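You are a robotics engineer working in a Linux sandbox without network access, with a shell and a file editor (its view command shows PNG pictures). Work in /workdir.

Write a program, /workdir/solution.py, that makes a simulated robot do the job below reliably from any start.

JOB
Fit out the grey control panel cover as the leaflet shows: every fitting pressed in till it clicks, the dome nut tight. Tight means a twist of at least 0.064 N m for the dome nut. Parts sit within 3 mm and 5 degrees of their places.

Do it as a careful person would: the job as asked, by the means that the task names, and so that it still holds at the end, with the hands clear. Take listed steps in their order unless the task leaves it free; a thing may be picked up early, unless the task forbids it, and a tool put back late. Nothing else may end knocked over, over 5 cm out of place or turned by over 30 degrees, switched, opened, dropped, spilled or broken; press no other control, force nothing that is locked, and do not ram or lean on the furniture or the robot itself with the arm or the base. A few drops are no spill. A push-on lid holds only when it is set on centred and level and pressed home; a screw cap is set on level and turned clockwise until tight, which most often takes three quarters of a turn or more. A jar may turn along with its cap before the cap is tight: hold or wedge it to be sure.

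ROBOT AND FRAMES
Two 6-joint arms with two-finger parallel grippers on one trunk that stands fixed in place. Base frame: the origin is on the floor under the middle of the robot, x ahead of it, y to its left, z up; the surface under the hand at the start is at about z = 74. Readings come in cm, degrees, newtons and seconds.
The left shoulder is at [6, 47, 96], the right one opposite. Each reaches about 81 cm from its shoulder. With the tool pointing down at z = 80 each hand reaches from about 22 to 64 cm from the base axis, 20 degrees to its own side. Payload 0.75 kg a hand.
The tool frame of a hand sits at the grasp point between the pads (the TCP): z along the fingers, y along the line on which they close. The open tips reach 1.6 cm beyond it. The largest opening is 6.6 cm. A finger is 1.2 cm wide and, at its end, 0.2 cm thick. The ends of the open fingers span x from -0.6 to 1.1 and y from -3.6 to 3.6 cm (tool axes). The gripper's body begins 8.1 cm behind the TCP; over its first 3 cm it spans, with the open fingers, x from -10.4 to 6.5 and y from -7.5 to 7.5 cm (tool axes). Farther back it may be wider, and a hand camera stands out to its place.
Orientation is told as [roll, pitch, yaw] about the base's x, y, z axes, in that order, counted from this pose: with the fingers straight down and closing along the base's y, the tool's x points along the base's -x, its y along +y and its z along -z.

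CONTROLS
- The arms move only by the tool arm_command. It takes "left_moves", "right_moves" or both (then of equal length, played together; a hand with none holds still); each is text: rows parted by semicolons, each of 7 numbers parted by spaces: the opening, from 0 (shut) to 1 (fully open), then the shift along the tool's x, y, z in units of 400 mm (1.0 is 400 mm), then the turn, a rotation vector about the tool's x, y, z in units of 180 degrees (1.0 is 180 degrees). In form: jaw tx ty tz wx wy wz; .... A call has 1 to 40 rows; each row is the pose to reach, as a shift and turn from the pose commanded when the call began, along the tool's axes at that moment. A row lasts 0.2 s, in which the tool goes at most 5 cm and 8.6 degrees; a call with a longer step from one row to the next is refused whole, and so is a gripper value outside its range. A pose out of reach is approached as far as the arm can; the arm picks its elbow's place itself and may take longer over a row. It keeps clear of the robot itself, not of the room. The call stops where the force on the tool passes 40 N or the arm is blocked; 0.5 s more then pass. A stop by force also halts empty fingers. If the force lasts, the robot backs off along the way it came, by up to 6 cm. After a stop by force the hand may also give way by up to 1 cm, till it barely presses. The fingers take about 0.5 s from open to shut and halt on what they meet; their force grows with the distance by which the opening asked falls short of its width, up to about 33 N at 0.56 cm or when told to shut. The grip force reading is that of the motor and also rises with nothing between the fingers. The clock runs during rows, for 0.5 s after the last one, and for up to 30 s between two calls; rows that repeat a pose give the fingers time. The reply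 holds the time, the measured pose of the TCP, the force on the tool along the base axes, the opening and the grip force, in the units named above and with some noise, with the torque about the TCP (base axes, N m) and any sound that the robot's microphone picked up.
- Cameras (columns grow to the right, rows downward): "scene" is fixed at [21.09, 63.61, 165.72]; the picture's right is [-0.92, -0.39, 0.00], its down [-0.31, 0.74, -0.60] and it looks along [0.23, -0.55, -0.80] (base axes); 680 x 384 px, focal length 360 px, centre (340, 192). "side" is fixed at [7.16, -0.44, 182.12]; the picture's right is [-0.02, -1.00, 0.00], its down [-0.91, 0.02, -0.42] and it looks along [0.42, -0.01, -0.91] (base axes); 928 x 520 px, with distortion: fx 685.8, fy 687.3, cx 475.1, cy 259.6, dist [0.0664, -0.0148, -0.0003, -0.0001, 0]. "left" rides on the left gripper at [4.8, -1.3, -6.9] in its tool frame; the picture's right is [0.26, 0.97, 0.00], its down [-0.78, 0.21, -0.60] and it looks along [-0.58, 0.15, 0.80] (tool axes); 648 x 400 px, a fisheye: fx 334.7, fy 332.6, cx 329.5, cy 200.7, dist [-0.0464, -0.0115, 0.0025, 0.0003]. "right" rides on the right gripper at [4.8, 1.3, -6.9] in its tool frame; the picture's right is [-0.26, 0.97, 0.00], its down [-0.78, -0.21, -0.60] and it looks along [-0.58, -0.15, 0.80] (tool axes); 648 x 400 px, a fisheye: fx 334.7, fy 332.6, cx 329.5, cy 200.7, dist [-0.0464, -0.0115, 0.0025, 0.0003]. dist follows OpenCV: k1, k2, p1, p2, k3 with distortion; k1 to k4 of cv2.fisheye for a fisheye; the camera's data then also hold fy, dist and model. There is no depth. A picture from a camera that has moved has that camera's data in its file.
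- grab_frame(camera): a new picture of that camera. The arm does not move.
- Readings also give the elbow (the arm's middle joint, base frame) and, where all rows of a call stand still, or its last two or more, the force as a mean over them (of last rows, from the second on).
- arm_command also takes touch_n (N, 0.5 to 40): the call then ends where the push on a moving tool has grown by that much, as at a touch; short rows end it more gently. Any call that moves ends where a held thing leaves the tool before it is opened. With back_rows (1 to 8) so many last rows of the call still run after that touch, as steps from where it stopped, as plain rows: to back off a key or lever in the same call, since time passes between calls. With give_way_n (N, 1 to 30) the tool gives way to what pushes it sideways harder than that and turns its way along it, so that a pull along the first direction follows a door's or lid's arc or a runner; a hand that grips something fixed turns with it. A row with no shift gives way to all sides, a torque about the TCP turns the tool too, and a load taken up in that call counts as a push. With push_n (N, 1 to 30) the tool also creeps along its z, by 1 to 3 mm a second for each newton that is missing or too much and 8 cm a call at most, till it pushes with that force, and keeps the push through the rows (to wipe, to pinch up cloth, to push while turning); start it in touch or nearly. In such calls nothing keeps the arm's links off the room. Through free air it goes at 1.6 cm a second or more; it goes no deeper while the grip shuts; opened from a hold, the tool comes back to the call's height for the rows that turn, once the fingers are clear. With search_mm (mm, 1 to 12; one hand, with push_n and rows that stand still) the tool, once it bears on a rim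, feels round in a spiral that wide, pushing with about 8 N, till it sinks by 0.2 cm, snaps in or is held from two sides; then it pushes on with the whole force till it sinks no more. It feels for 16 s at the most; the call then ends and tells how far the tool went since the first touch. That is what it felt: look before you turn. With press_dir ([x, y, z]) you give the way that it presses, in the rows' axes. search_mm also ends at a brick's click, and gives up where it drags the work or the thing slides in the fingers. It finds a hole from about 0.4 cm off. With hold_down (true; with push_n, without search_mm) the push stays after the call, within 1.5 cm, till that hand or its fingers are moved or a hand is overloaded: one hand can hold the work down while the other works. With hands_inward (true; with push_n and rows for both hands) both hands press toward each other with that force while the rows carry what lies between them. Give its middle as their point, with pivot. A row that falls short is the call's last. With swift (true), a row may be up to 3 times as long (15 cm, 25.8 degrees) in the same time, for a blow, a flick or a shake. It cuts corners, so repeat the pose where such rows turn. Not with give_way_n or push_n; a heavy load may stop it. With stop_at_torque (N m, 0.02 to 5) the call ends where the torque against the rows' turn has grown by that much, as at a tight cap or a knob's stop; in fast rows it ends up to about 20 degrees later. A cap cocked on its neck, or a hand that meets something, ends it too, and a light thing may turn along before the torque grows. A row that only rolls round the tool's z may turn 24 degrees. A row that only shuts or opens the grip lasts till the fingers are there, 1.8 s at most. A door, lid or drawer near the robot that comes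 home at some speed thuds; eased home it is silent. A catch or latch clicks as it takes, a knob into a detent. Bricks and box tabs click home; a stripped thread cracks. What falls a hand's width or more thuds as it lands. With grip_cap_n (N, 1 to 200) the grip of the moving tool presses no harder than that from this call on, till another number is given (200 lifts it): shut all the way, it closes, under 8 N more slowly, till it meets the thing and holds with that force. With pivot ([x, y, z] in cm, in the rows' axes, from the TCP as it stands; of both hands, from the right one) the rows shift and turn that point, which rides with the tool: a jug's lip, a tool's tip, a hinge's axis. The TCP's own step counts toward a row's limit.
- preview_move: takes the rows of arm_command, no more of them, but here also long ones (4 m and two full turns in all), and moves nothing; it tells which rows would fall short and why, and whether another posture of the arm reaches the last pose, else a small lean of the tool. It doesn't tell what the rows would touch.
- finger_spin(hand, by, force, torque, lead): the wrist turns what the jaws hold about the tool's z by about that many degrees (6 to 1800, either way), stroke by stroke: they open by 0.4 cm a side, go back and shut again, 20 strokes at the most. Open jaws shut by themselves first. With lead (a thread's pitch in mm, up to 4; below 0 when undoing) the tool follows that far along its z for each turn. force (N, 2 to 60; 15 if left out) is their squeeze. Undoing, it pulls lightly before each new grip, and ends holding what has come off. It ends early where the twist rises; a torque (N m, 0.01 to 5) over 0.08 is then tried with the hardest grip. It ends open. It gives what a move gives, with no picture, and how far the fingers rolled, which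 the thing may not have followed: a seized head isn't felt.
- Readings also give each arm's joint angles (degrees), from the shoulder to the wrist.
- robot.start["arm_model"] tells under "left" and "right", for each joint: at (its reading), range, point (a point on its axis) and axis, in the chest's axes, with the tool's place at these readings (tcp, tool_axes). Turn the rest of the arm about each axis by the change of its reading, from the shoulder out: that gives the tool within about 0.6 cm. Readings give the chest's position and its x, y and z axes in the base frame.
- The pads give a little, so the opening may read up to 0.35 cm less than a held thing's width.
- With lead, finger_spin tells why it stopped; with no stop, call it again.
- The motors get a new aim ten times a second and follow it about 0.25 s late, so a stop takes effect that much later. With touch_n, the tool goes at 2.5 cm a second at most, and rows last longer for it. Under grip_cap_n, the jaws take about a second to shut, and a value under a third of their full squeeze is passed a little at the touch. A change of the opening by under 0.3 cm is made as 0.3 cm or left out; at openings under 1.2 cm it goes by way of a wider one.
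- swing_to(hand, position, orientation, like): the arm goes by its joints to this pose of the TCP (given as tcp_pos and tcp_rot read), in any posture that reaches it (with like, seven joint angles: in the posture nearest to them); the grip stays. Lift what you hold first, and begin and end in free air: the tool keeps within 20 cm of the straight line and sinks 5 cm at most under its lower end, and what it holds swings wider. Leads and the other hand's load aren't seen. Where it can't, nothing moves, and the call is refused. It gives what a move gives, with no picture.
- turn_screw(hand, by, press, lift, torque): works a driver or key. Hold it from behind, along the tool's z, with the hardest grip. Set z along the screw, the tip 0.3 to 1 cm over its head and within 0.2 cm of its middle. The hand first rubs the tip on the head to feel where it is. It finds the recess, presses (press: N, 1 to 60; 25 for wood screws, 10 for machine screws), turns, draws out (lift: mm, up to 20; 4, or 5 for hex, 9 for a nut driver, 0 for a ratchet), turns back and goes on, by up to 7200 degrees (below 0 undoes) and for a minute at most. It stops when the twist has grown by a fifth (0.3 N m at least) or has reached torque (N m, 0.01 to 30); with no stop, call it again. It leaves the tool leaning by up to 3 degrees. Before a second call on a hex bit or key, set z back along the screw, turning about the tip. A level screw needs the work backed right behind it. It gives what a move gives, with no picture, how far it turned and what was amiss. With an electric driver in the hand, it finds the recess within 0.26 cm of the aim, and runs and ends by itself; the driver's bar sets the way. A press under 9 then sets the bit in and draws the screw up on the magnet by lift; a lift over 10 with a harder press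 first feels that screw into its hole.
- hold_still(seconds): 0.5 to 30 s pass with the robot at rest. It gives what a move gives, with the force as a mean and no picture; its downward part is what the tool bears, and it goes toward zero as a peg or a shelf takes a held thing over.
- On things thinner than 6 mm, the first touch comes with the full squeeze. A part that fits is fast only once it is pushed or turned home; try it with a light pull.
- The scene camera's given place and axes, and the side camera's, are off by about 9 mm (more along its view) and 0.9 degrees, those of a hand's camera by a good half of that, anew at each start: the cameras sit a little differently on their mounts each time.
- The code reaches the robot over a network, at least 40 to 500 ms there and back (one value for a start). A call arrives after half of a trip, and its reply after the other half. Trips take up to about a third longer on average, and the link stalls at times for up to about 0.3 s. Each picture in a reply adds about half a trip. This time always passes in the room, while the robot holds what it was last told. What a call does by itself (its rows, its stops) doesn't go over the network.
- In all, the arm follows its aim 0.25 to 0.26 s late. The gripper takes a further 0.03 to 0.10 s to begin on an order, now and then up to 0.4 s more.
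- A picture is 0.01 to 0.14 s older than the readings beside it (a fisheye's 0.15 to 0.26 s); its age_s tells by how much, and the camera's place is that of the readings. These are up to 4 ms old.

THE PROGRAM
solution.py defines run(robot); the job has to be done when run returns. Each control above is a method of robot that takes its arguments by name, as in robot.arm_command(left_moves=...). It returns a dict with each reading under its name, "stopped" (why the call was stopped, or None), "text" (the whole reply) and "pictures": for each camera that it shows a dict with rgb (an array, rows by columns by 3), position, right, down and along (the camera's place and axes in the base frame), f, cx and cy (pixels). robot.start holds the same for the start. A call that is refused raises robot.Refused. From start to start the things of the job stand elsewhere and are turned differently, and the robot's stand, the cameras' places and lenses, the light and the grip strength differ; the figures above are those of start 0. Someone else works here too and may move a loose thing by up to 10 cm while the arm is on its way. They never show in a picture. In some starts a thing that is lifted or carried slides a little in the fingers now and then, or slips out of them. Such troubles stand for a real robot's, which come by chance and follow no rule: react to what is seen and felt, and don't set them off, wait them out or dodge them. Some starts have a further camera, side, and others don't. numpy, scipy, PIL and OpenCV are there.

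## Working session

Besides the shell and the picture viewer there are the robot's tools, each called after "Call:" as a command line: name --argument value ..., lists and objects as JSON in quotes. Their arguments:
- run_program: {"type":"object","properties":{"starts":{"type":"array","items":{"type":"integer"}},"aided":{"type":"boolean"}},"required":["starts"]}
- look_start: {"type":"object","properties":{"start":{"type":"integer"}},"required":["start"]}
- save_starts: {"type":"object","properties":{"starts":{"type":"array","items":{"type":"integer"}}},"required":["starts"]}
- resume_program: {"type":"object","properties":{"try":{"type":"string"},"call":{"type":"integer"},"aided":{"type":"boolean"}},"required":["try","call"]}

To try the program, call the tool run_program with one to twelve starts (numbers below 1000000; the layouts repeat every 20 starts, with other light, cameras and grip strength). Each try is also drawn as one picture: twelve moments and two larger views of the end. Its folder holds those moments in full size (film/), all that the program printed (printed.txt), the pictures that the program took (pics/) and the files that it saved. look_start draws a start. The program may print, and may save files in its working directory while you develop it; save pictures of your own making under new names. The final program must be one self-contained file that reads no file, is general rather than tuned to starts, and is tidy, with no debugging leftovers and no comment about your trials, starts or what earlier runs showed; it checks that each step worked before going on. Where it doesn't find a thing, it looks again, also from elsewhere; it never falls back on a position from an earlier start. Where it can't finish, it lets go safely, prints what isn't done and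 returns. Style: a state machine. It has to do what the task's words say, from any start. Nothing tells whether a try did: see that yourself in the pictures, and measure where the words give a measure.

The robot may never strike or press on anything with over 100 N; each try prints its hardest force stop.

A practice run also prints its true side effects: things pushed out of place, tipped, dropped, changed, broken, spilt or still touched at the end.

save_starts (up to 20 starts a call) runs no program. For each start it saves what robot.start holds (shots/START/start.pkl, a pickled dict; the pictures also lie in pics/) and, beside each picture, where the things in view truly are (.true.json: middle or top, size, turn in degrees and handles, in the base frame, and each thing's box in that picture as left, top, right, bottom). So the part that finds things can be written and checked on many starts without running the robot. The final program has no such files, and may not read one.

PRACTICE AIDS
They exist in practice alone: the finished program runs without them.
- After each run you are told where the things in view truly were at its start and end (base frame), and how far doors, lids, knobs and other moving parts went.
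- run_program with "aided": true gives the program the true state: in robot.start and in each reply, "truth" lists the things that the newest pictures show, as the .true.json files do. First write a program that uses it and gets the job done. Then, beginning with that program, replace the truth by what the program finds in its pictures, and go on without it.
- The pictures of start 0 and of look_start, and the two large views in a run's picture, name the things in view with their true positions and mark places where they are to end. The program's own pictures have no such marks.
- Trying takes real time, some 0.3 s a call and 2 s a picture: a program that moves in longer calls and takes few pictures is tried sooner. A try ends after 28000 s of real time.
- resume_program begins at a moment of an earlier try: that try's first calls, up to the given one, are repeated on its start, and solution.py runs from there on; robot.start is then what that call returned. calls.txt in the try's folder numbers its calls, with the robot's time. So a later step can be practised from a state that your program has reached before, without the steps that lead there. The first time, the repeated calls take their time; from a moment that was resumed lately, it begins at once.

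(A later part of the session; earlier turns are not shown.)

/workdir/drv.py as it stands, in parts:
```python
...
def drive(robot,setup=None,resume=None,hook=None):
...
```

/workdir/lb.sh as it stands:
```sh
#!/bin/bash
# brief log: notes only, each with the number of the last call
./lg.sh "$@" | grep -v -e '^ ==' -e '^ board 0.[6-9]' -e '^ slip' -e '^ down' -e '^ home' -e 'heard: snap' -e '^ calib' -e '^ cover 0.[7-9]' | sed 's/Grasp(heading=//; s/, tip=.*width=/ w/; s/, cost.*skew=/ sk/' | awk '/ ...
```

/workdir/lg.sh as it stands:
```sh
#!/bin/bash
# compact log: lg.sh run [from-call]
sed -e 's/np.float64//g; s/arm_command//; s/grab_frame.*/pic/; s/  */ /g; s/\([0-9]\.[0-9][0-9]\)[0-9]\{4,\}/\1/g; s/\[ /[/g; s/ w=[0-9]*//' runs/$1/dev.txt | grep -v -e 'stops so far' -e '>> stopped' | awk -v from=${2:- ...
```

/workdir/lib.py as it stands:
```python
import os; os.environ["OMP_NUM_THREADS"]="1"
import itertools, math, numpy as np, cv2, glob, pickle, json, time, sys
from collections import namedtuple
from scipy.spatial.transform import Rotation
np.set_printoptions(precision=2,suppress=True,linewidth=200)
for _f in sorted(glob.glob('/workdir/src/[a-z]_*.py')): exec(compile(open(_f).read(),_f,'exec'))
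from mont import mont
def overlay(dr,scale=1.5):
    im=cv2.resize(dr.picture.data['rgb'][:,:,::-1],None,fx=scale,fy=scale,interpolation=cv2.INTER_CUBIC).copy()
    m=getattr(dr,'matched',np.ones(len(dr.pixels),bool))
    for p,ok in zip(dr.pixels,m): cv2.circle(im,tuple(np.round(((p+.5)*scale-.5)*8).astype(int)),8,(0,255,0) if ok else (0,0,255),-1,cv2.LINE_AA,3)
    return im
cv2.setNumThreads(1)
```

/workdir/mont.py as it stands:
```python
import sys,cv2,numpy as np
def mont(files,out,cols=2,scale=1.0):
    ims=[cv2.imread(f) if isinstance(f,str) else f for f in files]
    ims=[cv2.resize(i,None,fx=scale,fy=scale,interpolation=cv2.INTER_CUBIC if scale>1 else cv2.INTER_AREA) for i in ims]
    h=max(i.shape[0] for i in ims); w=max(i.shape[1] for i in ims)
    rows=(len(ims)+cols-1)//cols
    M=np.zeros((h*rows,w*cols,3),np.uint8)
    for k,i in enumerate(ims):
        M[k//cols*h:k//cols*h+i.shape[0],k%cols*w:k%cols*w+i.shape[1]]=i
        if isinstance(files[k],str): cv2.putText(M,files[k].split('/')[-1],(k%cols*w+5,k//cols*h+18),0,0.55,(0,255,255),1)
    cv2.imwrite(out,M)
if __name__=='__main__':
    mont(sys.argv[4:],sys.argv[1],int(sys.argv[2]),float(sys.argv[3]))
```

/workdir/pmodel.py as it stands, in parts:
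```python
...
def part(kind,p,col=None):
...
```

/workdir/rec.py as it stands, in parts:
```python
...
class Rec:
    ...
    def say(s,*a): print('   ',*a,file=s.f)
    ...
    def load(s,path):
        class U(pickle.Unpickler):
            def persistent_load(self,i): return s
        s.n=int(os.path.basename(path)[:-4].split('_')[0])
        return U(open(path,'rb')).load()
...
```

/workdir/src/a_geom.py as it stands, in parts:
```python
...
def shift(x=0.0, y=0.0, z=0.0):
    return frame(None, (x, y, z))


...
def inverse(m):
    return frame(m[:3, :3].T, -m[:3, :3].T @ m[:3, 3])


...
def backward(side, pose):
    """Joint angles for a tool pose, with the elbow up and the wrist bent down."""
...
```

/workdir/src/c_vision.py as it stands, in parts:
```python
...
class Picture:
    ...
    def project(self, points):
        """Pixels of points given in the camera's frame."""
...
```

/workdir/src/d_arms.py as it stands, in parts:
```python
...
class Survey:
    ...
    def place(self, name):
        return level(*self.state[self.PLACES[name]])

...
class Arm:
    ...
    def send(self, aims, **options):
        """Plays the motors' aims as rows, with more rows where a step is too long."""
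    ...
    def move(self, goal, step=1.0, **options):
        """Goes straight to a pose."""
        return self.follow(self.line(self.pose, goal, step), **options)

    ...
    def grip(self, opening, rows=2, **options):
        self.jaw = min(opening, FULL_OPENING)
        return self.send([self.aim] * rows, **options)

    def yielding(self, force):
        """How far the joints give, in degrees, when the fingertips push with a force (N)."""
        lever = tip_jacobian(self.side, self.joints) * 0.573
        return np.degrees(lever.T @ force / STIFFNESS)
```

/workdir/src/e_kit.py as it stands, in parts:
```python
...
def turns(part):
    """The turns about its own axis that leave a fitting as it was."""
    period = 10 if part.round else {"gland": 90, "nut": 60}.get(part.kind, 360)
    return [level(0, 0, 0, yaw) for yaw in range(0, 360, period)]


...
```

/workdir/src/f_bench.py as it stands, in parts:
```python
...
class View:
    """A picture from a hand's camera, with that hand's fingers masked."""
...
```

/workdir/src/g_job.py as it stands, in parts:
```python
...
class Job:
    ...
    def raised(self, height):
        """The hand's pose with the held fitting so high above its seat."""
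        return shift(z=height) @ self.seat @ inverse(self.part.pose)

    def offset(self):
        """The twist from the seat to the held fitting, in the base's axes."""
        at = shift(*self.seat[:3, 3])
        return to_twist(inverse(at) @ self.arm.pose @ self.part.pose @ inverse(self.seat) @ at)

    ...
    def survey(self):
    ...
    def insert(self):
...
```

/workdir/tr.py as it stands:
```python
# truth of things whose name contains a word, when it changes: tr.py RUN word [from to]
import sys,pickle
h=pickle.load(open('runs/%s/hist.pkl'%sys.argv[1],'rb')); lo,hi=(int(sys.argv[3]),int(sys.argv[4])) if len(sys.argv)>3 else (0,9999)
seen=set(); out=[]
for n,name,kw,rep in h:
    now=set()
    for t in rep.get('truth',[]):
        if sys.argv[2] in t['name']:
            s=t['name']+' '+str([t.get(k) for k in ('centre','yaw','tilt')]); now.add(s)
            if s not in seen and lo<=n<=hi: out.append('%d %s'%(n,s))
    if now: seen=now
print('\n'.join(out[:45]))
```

```bash
cd /workdir; W=140 ./lb.sh 012_start9 | head -90
```

```text
 PLAN nut left 0.1 120, lean=0 w2.38 sk0) 
#24 part 0.60 off [-0. -0. -0.04 0.12 -0.14 0.06] miss [-0.14 -0.14 -0.02 -0.72 0.11 0.46]
#26 opening 2.45 for 2.38
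#28 t=55.7 r rows 26 p[50.84, -14.26, 99.0] F[-5.8, -6.7, 0.1] w6.59 g0 STOP stopped in row 19 (right hand): the arm was blocked (hand on th
#34 held 0.65 slid [-0. -0.01 0.05 -0.32 -0.27 0.01]
#34 vs survey [-0.03 0.02 -0.03 -0.34 0.07 0.01] off [-0.73 -0.77 0.98 1.81 1.23 -3.53]
#36 above q5 -157.3 lag -0.55 off [-0.15 0.05 1.05 0.24 0.4 ] F [10.9 -8.5 -3.4] T -0.01
#37 landed q5 -157.5 lag -0.42 off [0. -0.03 0.57 -0.21 -0.21] F [-0.1 -0.3 15.9] T -0.02
#39 turn q5 -127.9 lag -0.01 off [0.02 -0.02 0.55 -0.21 -0.42] F [-3.96 3.05 14.12] T 0.06
#40 turn q5 -98.2 lag 0.19 off [0.03 -0.02 0.54 -0.17 -0.51] F [-11.84 8.85 12.1 ] T 0.09
#41 turn q5 -67.7 lag -0.22 off [0.05 -0.02 0.53 -0.16 -0.78] F [-5.34 4.3 10.84] T -0.01
#42 turn q5 -38.3 lag 0.38 off [0.06 -0.04 0.52 0.05 -0.92] F [-3.45 2.77 10.62] T 0.05
#43 turn q5 -8.1 lag 0.18 off [0.06 -0.09 0.53 0.06 -1.01] F [-3.92 2.92 11.91] T 0.02
#44 turn q5 22.1 lag -0.08 off [0.06 -0.12 0.52 -0.33 0.87] F [-4.72 3.29 12.25] T 0.05
#45 turn q5 51.8 lag 0.28 off [0.04 -0.14 0.51 -0.28 0.64] F [-4.72 3.58 12.05] T -0.02
#46 turn q5 81.7 lag 0.34 off [0.01 -0.14 0.49 -0.26 0.44] F [-5.67 4.3 11.19] T 0.05
#47 turn q5 111.6 lag 0.45 off [-0.01 -0.12 0.45 -0.27 0.02] F [-0.52 0.4 13.23] T 0.06
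#48 turn q5 141.6 lag 0.45 off [-0.02 -0.1 0.44 -0.18 -0.16] F [-4.5 2.66 11.79] T 0.06
#52 regrip q5 -156.1 lag -1.84 off [-0.13 0.06 -0.53 0.2 0.02] F [3.65 -2.96 2.13] T -0.31
#53 >> heard: pop
#53 turn q5 -128.6 lag 0.62 off [-0.21 -0.23 -0.51 -0.14 -0.2 ] F [0.7 -1.43 0.76] T 0.12
#54 t=111.1 {'stop_at_torque': 0.15} l rows 6 p[47.91, 13.4, 81.46] F[3.0, -2.8, 1.0] w2.53 g32 STOP stopped in row 3 (left hand): the torqu
#54 turn q5 -126.6 lag -0.15 off [-0.18 -0.23 -0.51 -0.17 -0.32] F [3. -2.8 1. ] T 0.04
#55 tight q5 -125.9 lag 0.16 off [-0.18 -0.25 -0.51 -0.18 -0.32] F [3.97 -3.33 1.05] T 0.06
#56 tight q5 -125.8 lag 1.06 off [-0.19 -0.25 -0.51 -0.19 -0.33] F [-1.37 0.54 -0.43] T 0.22
#57 tight q5 -125.7 lag 1.95 off [-0.18 -0.25 -0.51 -0.19 -0.33] F [3.09 -3.35 0.83] T 0.33
#58 tight q5 -125.4 lag 2.65 off [-0.19 -0.26 -0.51 -0.32 -0.25] F [-4.01 2.24 -1.77] T 0.43
#59 tight q5 -124.8 lag 3.04 off [-0.17 -0.24 -0.52 -0.43 -0.28] F [10.02 -8.92 3.39] T 0.55
#60 tight q5 -124.0 lag 3.29 off [-0.18 -0.22 -0.51 -0.35 -0.27] F [-3.5 1.74 -1.09] T 0.6
#61 tight q5 -123.1 lag 3.34 off [-0.17 -0.2 -0.51 -0.49 -0.2 ] F [-3.55 1.73 -1.69] T 0.58
#62 tight q5 -122.6 lag 3.89 off [-0.17 -0.19 -0.51 -0.4 -0.18] F [-9.52 6.73 -2.71] T 0.66
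#63 tight q5 -121.4 lag 3.67 off [-0.07 -0.17 -0.52 -0.39 -0.39] F [0.11 -0.9 -0.4 ] T 0.58
#64 tight q5 -120.6 lag 3.91 off [-0.06 -0.16 -0.52 -0.31 -0.38] F [-3.59 2.57 -1.92] T 0.65
#65 tight q5 -119.9 lag 4.17 off [-0.06 -0.14 -0.52 -0.45 -0.3 ] F [-3.61 2.27 -1.42] T 0.69
#66 tight q5 -118.9 lag 4.21 off [-0.05 -0.12 -0.52 -0.26 -0.38] F [-3.73 2.01 -1.74] T 0.68
#67 tight q5 -117.8 lag 4.04 off [-0.03 -0.09 -0.51 -0.4 -0.31] F [-3.36 1.97 -1.43] T 0.72
#68 tight q5 -117.2 lag 4.52 off [-0.02 -0.08 -0.51 -0.41 -0.31] F [-2.43 0.79 -1.04] T 0.77
#69 tight q5 -116.5 lag 4.76 off [-0.01 -0.07 -0.51 -0.33 -0.3 ] F [-3.25 1.9 -1.81] T 0.85
#70 tight q5 -115.8 lag 5.07 off [-0. -0.06 -0.51 -0.45 -0.33] F [-3.51 1.74 -2.17] T 0.87
#71 tight q5 -114.6 lag 4.90 off [0.02 -0.05 -0.5 -0.38 -0.32] F [-3.26 2.06 -1.64] T 0.86
#72 tight q5 -113.9 lag 5.18 off [0.02 -0.04 -0.5 -0.39 -0.33] F [-2.98 1.48 -1.87] T 0.9
#73 tight q5 -113.4 lag 5.64 off [0.03 -0.05 -0.5 -0.31 -0.33] F [-2.47 1.18 -1.29] T 0.9
#74 tight q5 -112.2 lag 5.47 off [0.03 -0.07 -0.49 -0.32 -0.44] F [-2.24 0.67 -1.87] T 0.92
#75 tight q5 -110.7 lag 4.98 off [0.04 -0.12 -0.5 -0.36 -0.46] F [-2.08 0.48 -1.15] T 0.9
#76 tight q5 -109.8 lag 5.09 off [0.03 -0.14 -0.5 -0.38 -0.47] F [-2.77 1.79 -2.09] T 0.87
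#77 tight q5 -108.8 lag 5.10 off [0.03 -0.17 -0.5 -0.41 -0.48] F [-2.8 0.91 -2.45] T 0.82
#78 tight q5 -107.6 lag 4.86 off [0.04 -0.19 -0.47 -0.34 -0.49] F [-2.51 0.66 -0.89] T 0.81
#79 tight q5 -106.5 lag 4.80 off [0.02 -0.23 -0.46 -0.47 -0.51] F [-2.37 1.04 -1.05] T 0.81
```

```bash
cd /workdir; grep -A3 '^#28' runs/012_start9/dev.txt | cut -c1-420; python tr.py 012_start9 gland;python tr.py 009_start9 gland 14 45; python - <<'E'
from lib import *
ims=[]
for n in ('show_nut','nut_landed','nut_open0','nut_end'):
    d=pickle.load(open('runs/012_start9/%s.pkl'%n,'rb'))[0]
    ims.append(cv2.resize(d['rgb'][20:300,170:500,::-1],None,fx=2.3,fy=2.3,interpolation=cv2.INTER_CUBIC))
mont(ims,'v/a.png',2,1)
E
```

```text
#28 t=55.7 w=25 arm_command  r rows 26 p[50.84, -14.26, 99.0] F[-5.8, -6.7, 0.1] w6.59 g0 STOP stopped in row 19 (right hand): the arm was blocked (hand on the other arm); the commanded pose is now the measured one
      >> stops so far: 1
      >> stopped in row 19 (right hand): the arm was blocked (hand on the other arm); the commanded pose is now the measured one
#29 t=55.7 w=26 grab_frame {'camera': 'right'}
23 cable gland [[48.2, 13.9, 79.6], -90.0, 0]
50 cable gland [[48.2, 14.1, 79.6], -90.0, 0]
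52 cable gland [[48.1, 14.1, 79.6], -89.0, 0]
53 cable gland [[48.0, 14.1, 79.6], -92.0, 1]
54 cable gland [[48.0, 14.1, 79.6], -91.0, 1]
55 cable gland [[48.0, 14.1, 79.6], -92.0, 1]
59 cable gland [[48.0, 14.1, 79.6], -92.0, 2]
63 cable gland [[48.1, 14.1, 79.6], -92.0, 2]
71 cable gland [[48.2, 14.1, 79.6], -92.0, 1]
73 cable gland [[48.2, 14.1, 79.6], -93.0, 1]
80 cable gland [[48.2, 14.1, 79.7], -91.0, 0]
14 cable gland [[48.0, 14.1, 80.8], -90.0, 0]
15 cable gland [[48.0, 14.0, 80.2], -90.0, 0]
16 cable gland [[48.2, 13.9, 79.7], -90.0, 0]
18 cable gland [[48.2, 13.9, 79.6], -90.0, 0]
31 cable gland [[48.0, 14.1, 79.6], -90.0, 0]
32 cable gland [[48.1, 14.1, 79.6], -90.0, 0]
33 cable gland [[48.0, 14.0, 79.6], -90.0, 0]
34 cable gland [[48.0, 14.1, 79.6], -90.0, 0]
35 cable gland [[48.0, 14.1, 79.6], -91.0, 0]
36 cable gland [[48.0, 14.1, 79.5], -91.0, 0]
```

View /workdir/v/a.png

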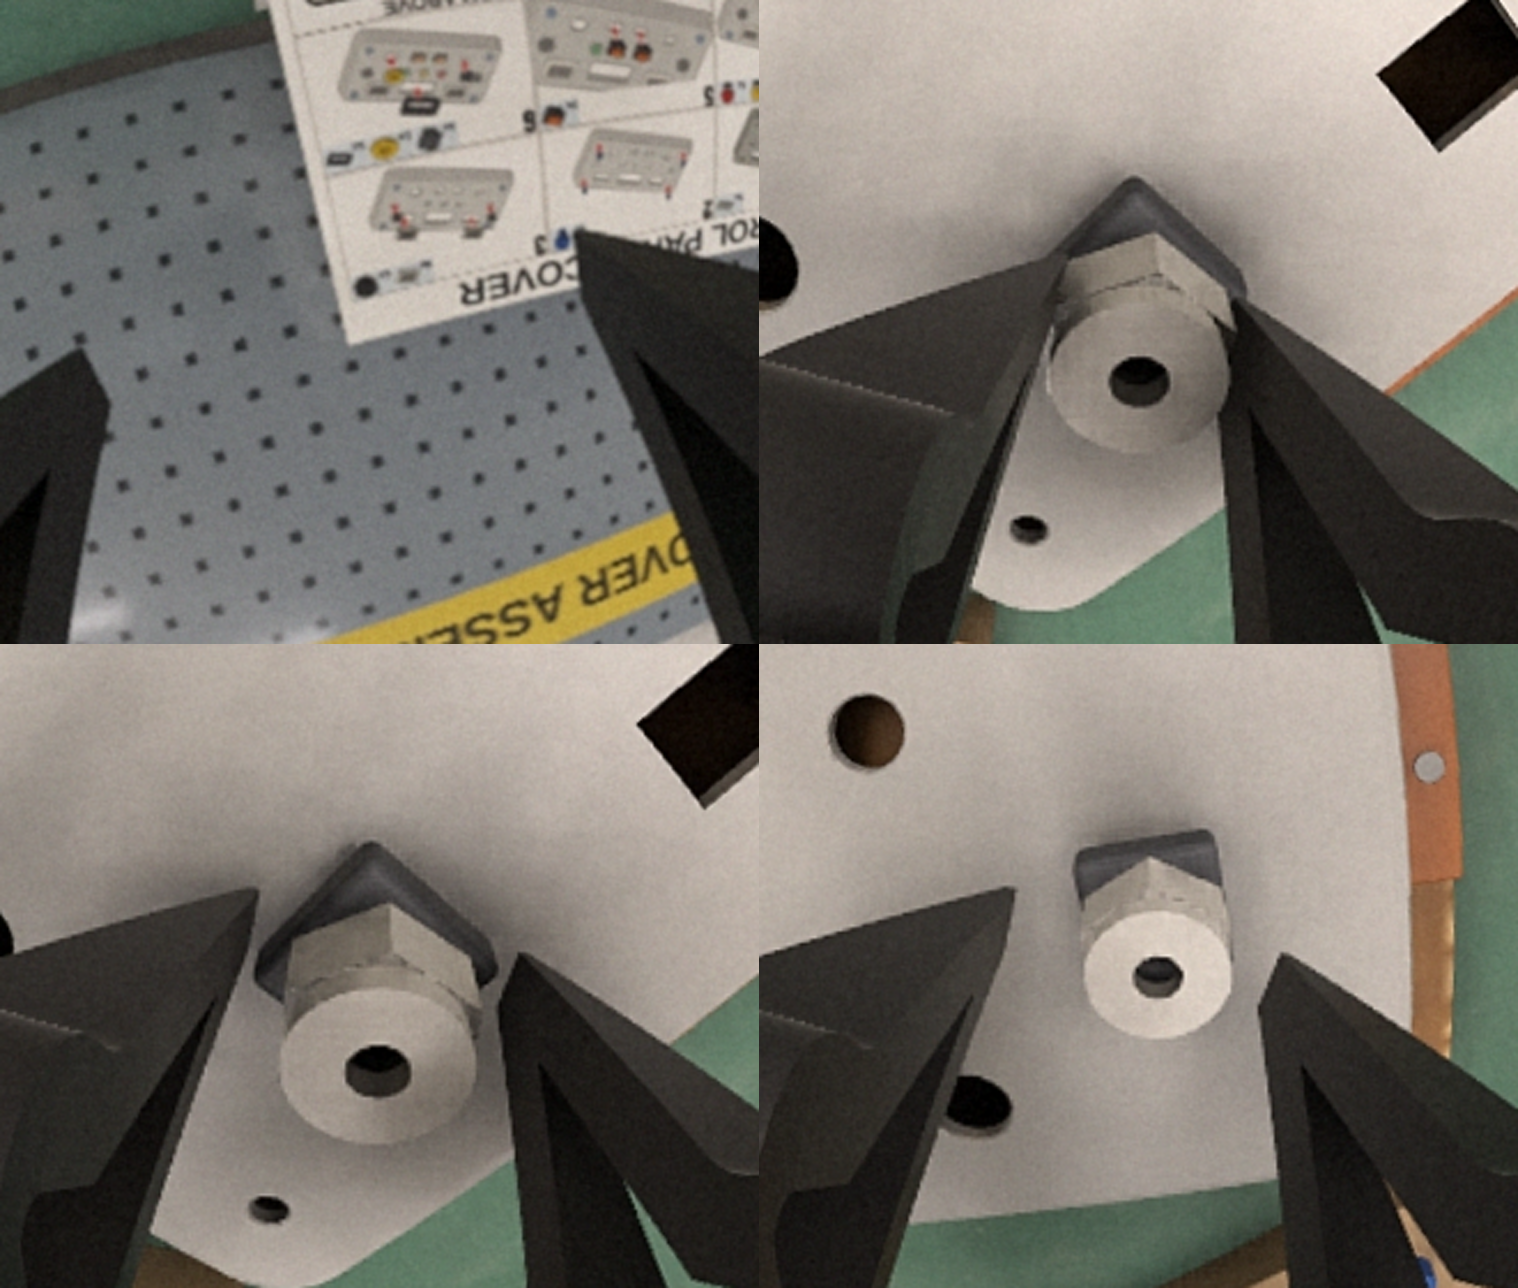

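```bash
cd /workdir; for r in runs/00[789]_* runs/01*; do [ -f $r/hist.pkl ] && { o=$(python tr.py $(basename $r) collar | grep ' 79\.[23]' | cut -d' ' -f1,4- | sed -n '1p;$p' | tr '\n' ' '); [ -n "$o" ] && echo $r $o; }; done; for r in runs/00[789]_*; do [ -f $r/hist.pkl ] && { o=$(for k in rivet lamp; do python tr.py $(basename $r) $k | grep ' 79\.[14]' | cut -d' ' -f3- | tail -1; done| tr '\n' ' '); [ -n "$o" ] && echo $r $o; }; done; ls runs/*/show_*.pkl; cat shots/0/pics/*side*.true.json | head -c 900
```

```text
runs/008_start4 25 [[48.2, -3.9, 79.3], -50.0, 0] 48 [[48.0, -4.0, 79.2], -47.0, 0]
runs/009_start1 77 [[48.2, -3.9, 79.3], -71.0, 1] 105 [[48.2, -3.9, 79.2], -72.0, 0]
runs/009_start15 36 [[48.2, -4.0, 79.3], -60.0, 0] 62 [[48.2, -4.0, 79.2], -70.0, 0]
runs/009_start9 50 [[48.1, -3.9, 79.3], -50.0, 0] 91 [[48.0, -4.1, 79.2], -49.0, 0]
runs/010_start15 80 [[48.2, -4.0, 79.2], -70.0, 0] 103 [[48.1, -4.0, 79.2], -70.0, 0]
runs/011_start15 80 [[48.2, -4.0, 79.2], -70.0, 0] 101 [[48.2, -4.1, 79.2], -70.0, 0]
runs/008_start2 rivet [[61.0, -9.8, 79.1], -80.0, 0]
runs/008_start3 lens [[52.7, 9.6, 79.4], -33.0, 0]
runs/009_start10 lens [[52.8, 4.9, 79.4], -89.0, 0]
runs/009_start9 rivet [[45.4, -9.9, 79.1], -59.0, 0]
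runs/007_start0/show_4.pkl
runs/008_start0/show_gland.pkl
runs/008_start1/show_bezel.pkl
runs/008_start1/show_window.pkl
runs/008_start2/show_rivet.pkl
runs/008_start4/show_collar.pkl
runs/008_start4/show_stop_button.pkl
runs/009_start10/show_green_lamp.pkl
runs/009_start15/show_key.pkl
runs/012_start9/show_nut.pkl
{"time_s": 0.0, "things": [{"name": "stop collar", "centre": [51.7, -39.4, 76.2], "size": [4.4, 4.4, 1.7], "yaw": -89.0, "tilt": 0, "foot_top_z": [75.4, 77.1], "box": [695, 262, 724, 289]}, {"name": "display bezel", "centre": [58.4, 46.4, 76.2], "size": [9.0, 5.6, 2.0], "yaw": -90.0, "tilt": 0, "foot_top_z": [75.2, 77.2], "box": [164, 231, 225, 264]}, {"name": "vent grille", "centre": [58.4, 35.9, 76.2], "size": [5.6, 4.0, 2.0], "yaw": -90.0, "tilt": 0, "foot_top_z": [75.2, 77.2], "box": [239, 234, 277, 258]}, {"name": "vent grille", "centre": [59.4, -27.0, 76.2], "size": [5.6, 4.0, 2.0], "yaw": -89.0, "tilt": 0, "foot_top_z": [75.2, 77.2], "box": [611, 222, 647, 247]}, {"name": "lamp lens", "centre": [52.3, -25.6, 76.4], "size": [2.1, 2.1, 2.8], "yaw": -89.0, "tilt": 0, "foot_top_z": [75.0, 77.8], "box": [619, 266, 632, 280]}, {"name": "lamp lens", "centre": [51.3, 34.5, 76.4], "size": 
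```

```bash
cd /workdir; python - <<'E'
from lib import *
ims=[]
for f in ('008_start4/show_collar','008_start4/show_stop_button','009_start15/show_key','009_start10/show_green_lamp'):
    d=pickle.load(open('runs/%s.pkl'%f,'rb')); P=Picture(d[0]); c=P.project(d[1][:3,3]).astype(int)
    im=np.pad(d[0]['rgb'],((200,200),(200,200),(0,0)))[c[1]+200-85:c[1]+200+85,c[0]+200-110:c[0]+200+110,::-1]
    ims.append(cv2.resize(im,None,fx=2.4,fy=2.4,interpolation=cv2.INTER_CUBIC))
for f in ('009_start15/ov/026_part','009_start15/ov/031_cover'):
    im=cv2.imread('runs/%s.jpg'%f); ims.append(im[:408,230:758])
mont(ims,'v/a.png',3,1)
E
```

```text
(no output)
```

View /workdir/v/a.png

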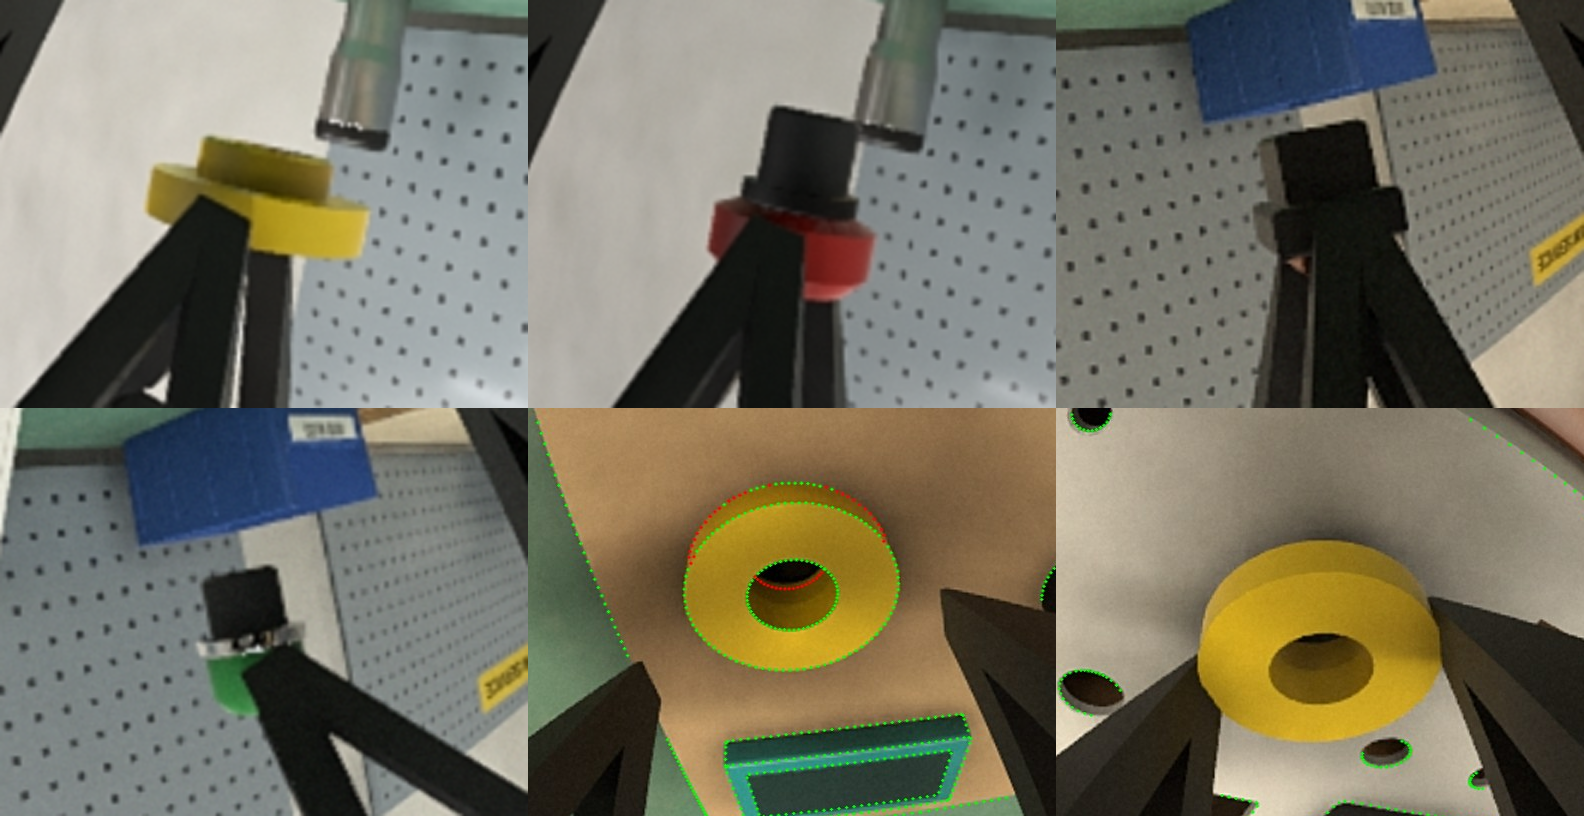

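```bash
cd /workdir; cat > solution.py <<'E'
import sys; sys.path.insert(0,'/workdir')
from drv import *
def run(robot):
    def hook(job,R,state):
        if state.__name__=='carry':
            job.plan=job.plan._replace(target=job.plan.source)
        if state.__name__=='push': return lambda: None
    drive(robot,resume='/workdir/runs/009_start15/st/023_choose.pkl',hook=hook if 1 else None,setup=lambda job,R:[setattr(p,'done',True) for p in job.bench.parts if p.kind!='collar'] and None)
E
ls runs/009_start15/st | grep 023
```

```text
023_approach.pkl
023_choose.pkl
```

Call:
resume_program --try "009_start15" --call 23 --aided true

```text
start 15: the program ran to its end; ended at 78 s after 17 calls; force stops 0; side effects: none; picture: runs/013_start15/film.png
truly, at the start (base frame, cm): stop collar middle [44.9, -39.0, 76.2], turned -91.0 degrees; display bezel middle [69.6, 43.6, 76.2], turned -88.0 degrees; vent grille middle [70.0, 33.2, 76.2], turned -88.0 degrees; vent grille middle [53.1, -26.9, 76.2], turned -91.0 degrees; lamp lens middle [46.1, -25.3, 76.4], turned -91.0 degrees; lamp lens middle [63.0, 31.4, 76.4], turned -88.0 degrees; lamp lens middle [62.8, 36.9, 76.4], turned -88.0 degrees; push key middle [57.7, 32.2, 76.2], turned -88.0 degrees; push key middle [40.8, -26.2, 76.2], turned -91.0 degrees; rubber grommet middle [62.6, 43.9, 76.2], turned -88.0 degrees; rubber grommet middle [46.0, -31.3, 76.2], turned -91.0 degrees; cable gland middle [57.0, 38.7, 76.5], turned -88.0 degrees; push rivet middle [52.7, 31.5, 76.0], turned -88.0 degrees; push rivet middle [52.3, 36.5, 76.0], turned -88.0 degrees; push rivet middle [35.8, -25.7, 76.0], turned -91.0 degrees; push rivet middle [35.7, -30.7, 76.0], turned -91.0 degrees
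truly, at the end (base frame, cm): stop collar middle [48.1, -4.1, 79.2], turned -97.0 degrees; display bezel middle [58.7, 4.9, 79.2], turned -90.0 degrees; vent grille middle [69.9, 33.1, 76.2], turned -88.0 degrees; vent grille middle [53.1, -26.9, 76.2], turned -91.0 degrees; lamp lens middle [46.1, -25.3, 76.4], turned -91.0 degrees; lamp lens middle [63.0, 31.4, 76.4], turned -88.0 degrees; lamp lens middle [62.8, 36.9, 76.4], turned -88.0 degrees; push key middle [57.7, 32.2, 76.2], turned -88.0 degrees; push key middle [40.8, -26.2, 76.2], turned -91.0 degrees; rubber grommet middle [62.5, 43.9, 76.2], turned -88.0 degrees; rubber grommet middle [46.0, -31.3, 76.2], turned -91.0 degrees; cable gland middle [57.0, 38.7, 76.5], turned -88.0 degrees; push rivet middle [52.7, 31.5, 76.0], turned -88.0 degrees; push rivet middle [52.3, 36.5, 76.0], turned -88.0 degrees; push rivet middle [35.8, -25.7, 76.0], turned -91.0 degrees; push rivet middle [35.7, -30.7, 76.0], turned -91.0 degrees
```

```bash
cd /workdir; W=140 ./lb.sh 013_start15 | head -40; python tr.py 013_start15 collar | tail -8
```

```text
 PLAN collar right 1.1 0, lean=-15 w4.4 sk0) 
#26 part 0.80 off [-0.01 -0.03 -0.01 -0.39 -0.12 -0.05] miss [0.19 -0.02 -0.1 0.7 0.31 -0.47]
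#28 opening 4.21 for 4.4
#30 held 0.79 slid [0.05 -0. 0.06 -0.04 -0.11 0. ]
#30 vs survey [0.02 0.06 -0.02 0.14 -0.01 -0.14] off [-0.19 -0.29 1.65 -1.09 -0.08 0.59]
#32 peck [0. 0.] above [0.03 0.12 1.3 ] landed [-0.05 -0.08 0.2 -0.14 0.2 0.06] depth 0.60 Fz 3
#34 force 12 [47.46 -3.72 79.38] [3.4 0.5 16.7] 
#35 force 18 [47.41 -3.75 79.39] [-2.2 -6.1 22.8] 
#36 force 24 [47.38 -3.76 79.39] [4.4 -0.5 27.9] 
#40 seated 0.77 [-0.02 0. 0.04 0.04 0.07 0. ]
31 stop collar [[48.2, -3.9, 80.5], -91.0, 0]
32 stop collar [[48.1, -4.1, 79.4], -91.0, 0]
33 stop collar [[48.1, -4.0, 79.3], -91.0, 0]
34 stop collar [[48.1, -4.1, 79.2], -95.0, 0]
35 stop collar [[48.1, -4.1, 79.3], -96.0, 0]
36 stop collar [[48.1, -4.1, 79.3], -96.0, 1]
37 stop collar [[48.1, -4.0, 79.3], -97.0, 0]
38 stop collar [[48.1, -4.1, 79.2], -97.0, 0]
```

```bash
cd /workdir; grep -c heard runs/013_start15/dev.txt; cat > solution.py <<'E'
import sys; sys.path.insert(0,'/workdir')
from drv import *
def run(robot):
    def setup(job,R):
        def exp():
            arm=job.arm
            for z in (0.3,0.6,1.0,1.5):
                arm.move(job.raised(z),0.15); R.say('lift',z,job.offset(),arm.force)
        return exp
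    drive(robot,setup,resume='/workdir/runs/009_start15/st/064_release.pkl')
E
```

```text
0
```

Call:
resume_program --try "009_start15" --call 64 --aided true

```text
start 15: the program ran to its end; ended at 131 s after 4 calls; force stops 0; side effects: cv stop is still touched; picture: runs/014_start15/film.png
truly, at the start (base frame, cm): stop collar middle [44.9, -39.0, 76.2], turned -91.0 degrees; display bezel middle [69.6, 43.6, 76.2], turned -88.0 degrees; vent grille middle [70.0, 33.2, 76.2], turned -88.0 degrees; vent grille middle [53.1, -26.9, 76.2], turned -91.0 degrees; lamp lens middle [46.1, -25.3, 76.4], turned -91.0 degrees; lamp lens middle [63.0, 31.4, 76.4], turned -88.0 degrees; lamp lens middle [62.8, 36.9, 76.4], turned -88.0 degrees; push key middle [57.7, 32.2, 76.2], turned -88.0 degrees; push key middle [40.8, -26.2, 76.2], turned -91.0 degrees; rubber grommet middle [62.6, 43.9, 76.2], turned -88.0 degrees; rubber grommet middle [46.0, -31.3, 76.2], turned -91.0 degrees; cable gland middle [57.0, 38.7, 76.5], turned -88.0 degrees; push rivet middle [52.7, 31.5, 76.0], turned -88.0 degrees; push rivet middle [52.3, 36.5, 76.0], turned -88.0 degrees; push rivet middle [35.8, -25.7, 76.0], turned -91.0 degrees; push rivet middle [35.7, -30.7, 76.0], turned -91.0 degrees
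truly, at the end (base frame, cm): stop collar middle [48.1, -4.0, 80.5], turned -69.0 degrees; display bezel middle [58.7, 5.0, 79.9], turned -90.0 degrees; vent grille middle [69.9, 33.1, 76.2], turned -88.0 degrees; vent grille middle [53.1, -26.9, 76.2], turned -91.0 degrees; lamp lens middle [46.1, -25.3, 76.4], turned -91.0 degrees; lamp lens middle [63.0, 31.4, 76.4], turned -88.0 degrees; lamp lens middle [62.8, 36.9, 76.4], turned -88.0 degrees; push key middle [57.7, 32.2, 76.2], turned -88.0 degrees; push key middle [40.8, -26.2, 76.2], turned -91.0 degrees; rubber grommet middle [62.5, 43.9, 76.2], turned -88.0 degrees; rubber grommet middle [46.0, -31.3, 76.2], turned -91.0 degrees; cable gland middle [57.0, 38.7, 76.5], turned -88.0 degrees; push rivet middle [52.7, 31.5, 76.0], turned -88.0 degrees; push rivet middle [52.3, 36.5, 76.0], turned -88.0 degrees; push rivet middle [35.8, -25.7, 76.0], turned -91.0 degrees; push rivet middle [35.7, -30.7, 76.0], turned -91.0 degrees
```

```bash
cd /workdir; W=140 ./lg.sh 014_start15 | head -40; python tr.py 014_start15 collar | tail -8
```

```text
 == exp
#65 t=124.4 r rows 4 p[47.97, -3.11, 82.41] F[-0.9, -0.9, -7.5] w3.05 g33
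 lift 0.3 [-0.05 -0.07 0.05 -0.3 0.34 0.05] [-0.9 -0.9 -7.5]
#66 t=126.1 r rows 5 p[47.83, -3.11, 82.53] F[-1.1, -0.1, -8.9] w3.05 g33
 lift 0.6 [-0.19 -0.09 0.16 -0.53 0.26 -0.08] [-1.1 -0.1 -8.9]
#67 t=128.3 r rows 7 p[47.94, -3.05, 82.97] F[19.3, 22.1, -8.0] w3.05 g33
 lift 1.0 [-0.08 -0.02 0.6 -0.49 0.13 0.06] [19.3 22.1 -8. ]
#68 t=130.6 r rows 8 p[48.02, -2.97, 83.63] F[17.9, 20.6, -9.3] w3.05 g33
 lift 1.5 [0.01 0.08 1.26 -0.09 -0.04 0.22] [17.9 20.6 -9.3]
65 stop collar [[48.1, -4.1, 79.3], -69.0, 0]
66 stop collar [[48.0, -4.1, 79.4], -69.0, 0]
67 stop collar [[48.1, -4.0, 79.9], -69.0, 1]
68 stop collar [[48.1, -4.0, 80.5], -69.0, 2]
```

View /workdir/start0/pics/000_side.png

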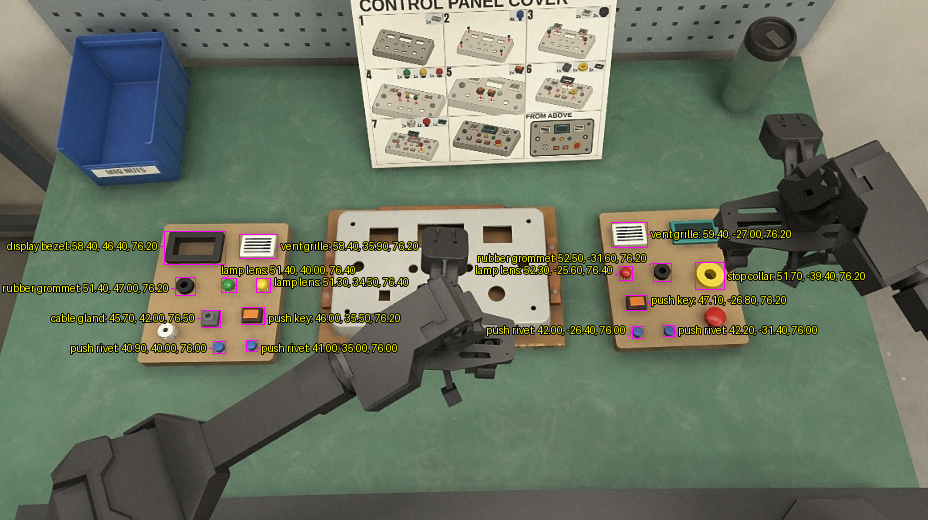

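```bash
cd /workdir; cat > solution.py <<'E'
import sys; sys.path.insert(0,'/workdir')
from drv import *
def run(robot):
    def hook(job,R,state):
        if state.__name__=='carry':
            job.plan=job.plan._replace(target=min(turns(job.part),key=lambda t:abs(backward(job.arm.side,job.bench.survey.place('cover')@job.part.seat@t@inverse(job.part.pose))[5]+130)))
        if state.__name__!='screw': return
        def exp():
            arm=job.arm
            def pic(tag):
                v=View(R,arm); pickle.dump((v.picture.data,v.hand,arm.mount,arm.opening,job.part.pose,job.seat),open('nut_%s.pkl'%tag,'wb'))
            def log(rep,tag): R.say(tag,'q5 %.1f lag %.2f'%(arm.joints[5],arm.aim[5]-arm.joints[5]),'off',job.offset()[:3],'Fz',arm.force[2],'T',rep['left_wrist_torque'][2],'w',arm.opening)
            arm.move(job.raised(1.6)); log(arm.move(job.raised(1.2),.2),'above')
            log(arm.move(job.raised(0.25),0.15),'landed'); pic('landed')
            e=np.eye(6)[5]; hard=0
            for stroke in range(5):
                while arm.aim[5]<140:
                    rep=arm.send([arm.aim+e*a for a in list(np.arange(5,61,5))+[60,60]],stop_at_torque=0.12); log(rep,'turn')
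                    if rep['stopped']: hard=1; break
                if hard: break
                arm.slack=np.zeros(6); arm.send([arm.joints+SAG]*2); 
                log(arm.grip(3.8),'open')
                log(arm.send([arm.aim-e*a for a in np.arange(7.5,301,7.5)]),'back'); pic('open%d'%stroke)
                log(arm.grip(0),'regrip')
                arm.send([arm.aim+arm.yielding((0,0,-7))]*2)
            for k in range(14):
                rep=arm.send([arm.aim+e*1.0]*3); log(rep,'tight')
                if 'heard' in rep['text']: break
            arm.send([arm.joints+SAG]*2); arm.grip(3.8); arm.move(shift(z=2.5)@arm.pose); pic('end')
        return exp
    drive(robot,resume='/workdir/runs/009_start9/st/022_choose.pkl',hook=hook)
E
```

```text
(no output)
```

Call:
resume_program --try "009_start9" --call 22 --aided true

```text
start 9: the program ran to its end; ended at 189 s after 66 calls; force stops 0; side effects: none; picture: runs/015_start9/film.png
truly, at the start (base frame, cm): stop collar middle [56.6, -40.3, 76.2], turned -84.0 degrees; display bezel middle [51.3, 49.9, 76.2], turned -61.0 degrees; vent grille middle [56.3, 40.7, 76.2], turned -61.0 degrees; vent grille middle [63.4, -27.4, 76.2], turned -84.0 degrees; lamp lens middle [56.2, -26.6, 76.4], turned -84.0 degrees; lamp lens middle [50.9, 36.0, 76.4], turned -61.0 degrees; lamp lens middle [48.3, 40.9, 76.4], turned -61.0 degrees; push key middle [45.8, 34.4, 76.2], turned -61.0 degrees; push key middle [51.1, -28.1, 76.2], turned -84.0 degrees; rubber grommet middle [44.9, 47.0, 76.2], turned -61.0 degrees; rubber grommet middle [56.8, -32.5, 76.2], turned -84.0 degrees; cable gland middle [42.3, 39.9, 76.5], turned -61.0 degrees; push rivet middle [41.6, 31.5, 76.0],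 turned -61.0 degrees; push rivet middle [39.1, 35.8, 76.0], turned -61.0 degrees; push rivet middle [46.0, -28.1, 76.0], turned -84.0 degrees; push rivet middle [46.5, -33.1, 76.0], turned -84.0 degrees
truly, at the end (base frame, cm): stop collar middle [56.6, -40.3, 76.2], turned -84.0 degrees; display bezel middle [51.3, 49.9, 76.2], turned -61.0 degrees; vent grille middle [56.3, 40.7, 76.2], turned -61.0 degrees; vent grille middle [63.4, -27.4, 76.2], turned -84.0 degrees; lamp lens middle [56.2, -26.6, 76.4], turned -84.0 degrees; lamp lens middle [50.9, 36.0, 76.4], turned -61.0 degrees; lamp lens middle [48.3, 40.9, 76.4], turned -61.0 degrees; push key middle [45.8, 34.4, 76.2], turned -61.0 degrees; push key middle [51.1, -28.1, 76.2], turned -84.0 degrees; rubber grommet middle [44.9, 47.0, 76.2], turned -61.0 degrees; rubber grommet middle [56.8, -32.5, 76.2], turned -84.0 degrees; cable gland middle [48.2, 14.0, 79.5], turned -90.0 degrees; push rivet middle [41.6, 31.5, 76.0], turned -61.0 degrees; push rivet middle [39.1, 35.8, 76.0], turned -61.0 degrees; push rivet middle [46.0, -28.1, 76.0], turned -84.0 degrees; push rivet middle [46.5, -33.1, 76.0], turned -84.0 degrees
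```

```bash
cd /workdir; W=140 ./lb.sh 015_start9 | head -90; python tr.py 015_start9 gland
```

```text
 PLAN nut left 0.1 120, lean=0 w2.38 sk0) 
#24 part 0.59 off [0. 0.01 -0.06 0.12 -0.18 0.09] miss [-0.12 -0.21 -0.05 -0.78 0.07 0.31]
#26 opening 2.45 for 2.38
#29 held 0.51 slid [0. -0.01 0.02 0.04 -0.01 0.01]
#29 vs survey [-0.06 0.02 -0. -0.44 0.09 -0. ] off [0.03 0.03 0.88 1.07 0.1 0.24]
#31 above q5 -157.9 lag -0.13 off [-0.12 0.13 1.15] Fz 4.2 T 0.0 w 2.43
#32 >> heard: pop
#32 landed q5 -157.8 lag 0.02 off [-0.14 0.12 0.51] Fz 7.4 T 0.0 w 2.41
#34 turn q5 -98.1 lag 0.29 off [0.05 0.07 0.48] Fz 7.9 T 0.05 w 2.41
#35 turn q5 -37.9 lag 0.09 off [0.09 -0. 0.47] Fz 6.94 T -0.01 w 2.41
#36 turn q5 22.1 lag 0.04 off [0.07 -0.08 0.44] Fz 6.19 T 0.03 w 2.41
#37 turn q5 82.2 lag -0.03 off [-0.04 -0.09 0.42] Fz 6.8 T 0.06 w 2.41
#38 turn q5 141.9 lag 0.31 off [-0.09 -0.02 0.39] Fz 6.88 T 0.03 w 2.41
#40 open q5 141.9 lag -0.01 off [-0.07 -0.02 0.46] Fz -1.17 T 0.02 w 3.82
#41 back q5 -157.8 lag -0.37 off [0.13 -0.03 0.65] Fz -0.9 T -0.05 w 3.82
#43 regrip q5 -158.1 lag -0.05 off [0.12 -0.04 0.65] Fz -0.18 T 0.02 w 2.51
#45 turn q5 -98.2 lag 0.04 off [0.04 -0.08 0.59] Fz 5.94 T 0.01 w 2.51
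#46 turn q5 -38.3 lag 0.18 off [0.02 -0.06 0.55] Fz 10.1 T 0.04 w 2.49
#47 turn q5 21.6 lag 0.25 off [0.02 0.02 0.52] Fz 7.88 T 0.0 w 2.49
#48 turn q5 81.5 lag 0.36 off [0.02 0.05 0.51] Fz 3.92 T -0.01 w 2.45
#49 turn q5 141.6 lag 0.24 off [0.03 0.04 0.47] Fz 4.91 T 0.06 w 2.45
#51 open q5 141.7 lag -0.09 off [0.09 0.03 0.51] Fz -0.69 T 0.03 w 3.86
#52 back q5 -158.0 lag -0.36 off [0.19 0.08 0.61] Fz -1.1 T -0.11 w 3.86
#54 regrip q5 -158.1 lag -0.27 off [0.02 -0.12 0.6 ] Fz -0.61 T 0.03 w 2.58
#56 turn q5 -98.6 lag 0.24 off [0. -0.13 0.56] Fz 7.73 T 0.08 w 2.58
#57 turn q5 -38.2 lag -0.13 off [-0.05 -0.08 0.53] Fz 6.95 T -0.01 w 2.58
#58 turn q5 21.6 lag 0.06 off [-0. -0.01 0.5 ] Fz 5.46 T 0.02 w 2.58
#59 turn q5 81.5 lag 0.16 off [0.04 0.01 0.47] Fz 4.65 T 0.0 w 2.58
#60 turn q5 141.5 lag 0.13 off [-0.01 0.01 0.44] Fz 3.38 T 0.01 w 2.58
#62 open q5 141.5 lag 0.05 off [0.09 -0.03 0.47] Fz -0.36 T 0.03 w 3.78
#63 back q5 -157.9 lag -0.56 off [0.16 -0.01 0.52] Fz -0.6 T -0.03 w 3.78
#65 regrip q5 -158.3 lag -0.22 off [0.1 -0.09 0.51] Fz -0.1 T 0.04 w 2.41
#67 turn q5 -98.4 lag -0.15 off [-0.03 -0.07 0.47] Fz 8.95 T 0.0 w 2.41
#68 turn q5 -38.5 lag 0.00 off [-0.07 0.06 0.43] Fz 4.36 T 0.01 w 2.41
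#69 turn q5 20.8 lag 0.70 off [0.02 0.15 0.41] Fz 7.1 T 0.15 w 2.41
#70 t=169.7 {'stop_at_torque': 0.12} l rows 14 p[48.03, 13.85, 82.45] F[0.6, 0.2, 1.3] w2.41 g33 STOP stopped in row 4 (left hand): the torq
#70 turn q5 28.2 lag 0.00 off [0.01 0.16 0.41] Fz 1.3 T -0.1 w 2.41
#71 tight q5 28.2 lag 1.04 off [-0.01 0.17 0.41] Fz 1.62 T 0.03 w 2.41
#72 tight q5 28.5 lag 1.74 off [-0.01 0.17 0.41] Fz 1.04 T 0.1 w 2.39
#73 tight q5 29.0 lag 2.23 off [-0.01 0.16 0.41] Fz 1.08 T 0.13 w 2.39
#74 tight q5 30.1 lag 2.12 off [-0.01 0.16 0.41] Fz 1.19 T 0.14 w 2.39
#75 tight q5 30.4 lag 2.81 off [-0.01 0.16 0.41] Fz 1.32 T 0.23 w 2.39
#76 tight q5 30.7 lag 3.46 off [0. 0.17 0.41] Fz 1.2 T 0.37 w 2.39
#77 tight q5 31.4 lag 3.81 off [-0. 0.17 0.41] Fz 1.63 T 0.46 w 2.41
#78 tight q5 32.2 lag 3.99 off [-0.01 0.18 0.4 ] Fz 1.78 T 0.51 w 2.41
#79 tight q5 32.5 lag 4.69 off [-0. 0.18 0.4 ] Fz 1.88 T 0.6 w 2.41
#80 tight q5 33.3 lag 4.87 off [-0. 0.19 0.4 ] Fz 1.72 T 0.61 w 2.41
#81 tight q5 34.8 lag 4.42 off [0.02 0.2 0.41] Fz 1.98 T 0.54 w 2.43
#82 tight q5 35.5 lag 4.71 off [0.03 0.21 0.41] Fz 1.2 T 0.58 w 2.43
#83 tight q5 37.1 lag 4.11 off [0.02 0.23 0.41] Fz 2.52 T 0.53 w 2.43
#84 tight q5 38.1 lag 4.13 off [0.02 0.25 0.42] Fz 1.25 T 0.53 w 2.45
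23 cable gland [[48.2, 13.9, 79.6], -90.0, 0]
30 cable gland [[48.1, 14.0, 79.6], -90.0, 0]
32 cable gland [[48.0, 14.0, 79.6], -89.0, 0]
34 cable gland [[48.1, 14.0, 79.6], -90.0, 0]
35 cable gland [[48.1, 14.0, 79.6], -90.0, 1]
37 cable gland [[48.1, 14.0, 79.6], -90.0, 0]
39 cable gland [[48.2, 14.0, 79.6], -90.0, 0]
40 cable gland [[48.2, 14.0, 79.5], -90.0, 0]
49 cable gland [[48.1, 14.0, 79.5], -90.0, 0]
54 cable gland [[48.1, 13.9, 79.5], -90.0, 0]
57 cable gland [[48.2, 13.9, 79.5], -90.0, 0]
59 cable gland [[48.1, 13.9, 79.5], -90.0, 0]
60 cable gland [[48.0, 14.0, 79.5], -90.0, 0]
61 cable gland [[48.1, 14.0, 79.5], -90.0, 0]
65 cable gland [[48.2, 14.0, 79.5], -90.0, 0]
80 cable gland [[48.2, 14.1, 79.5], -90.0, 0]
83 cable gland [[48.2, 14.0, 79.5], -90.0, 0]
```

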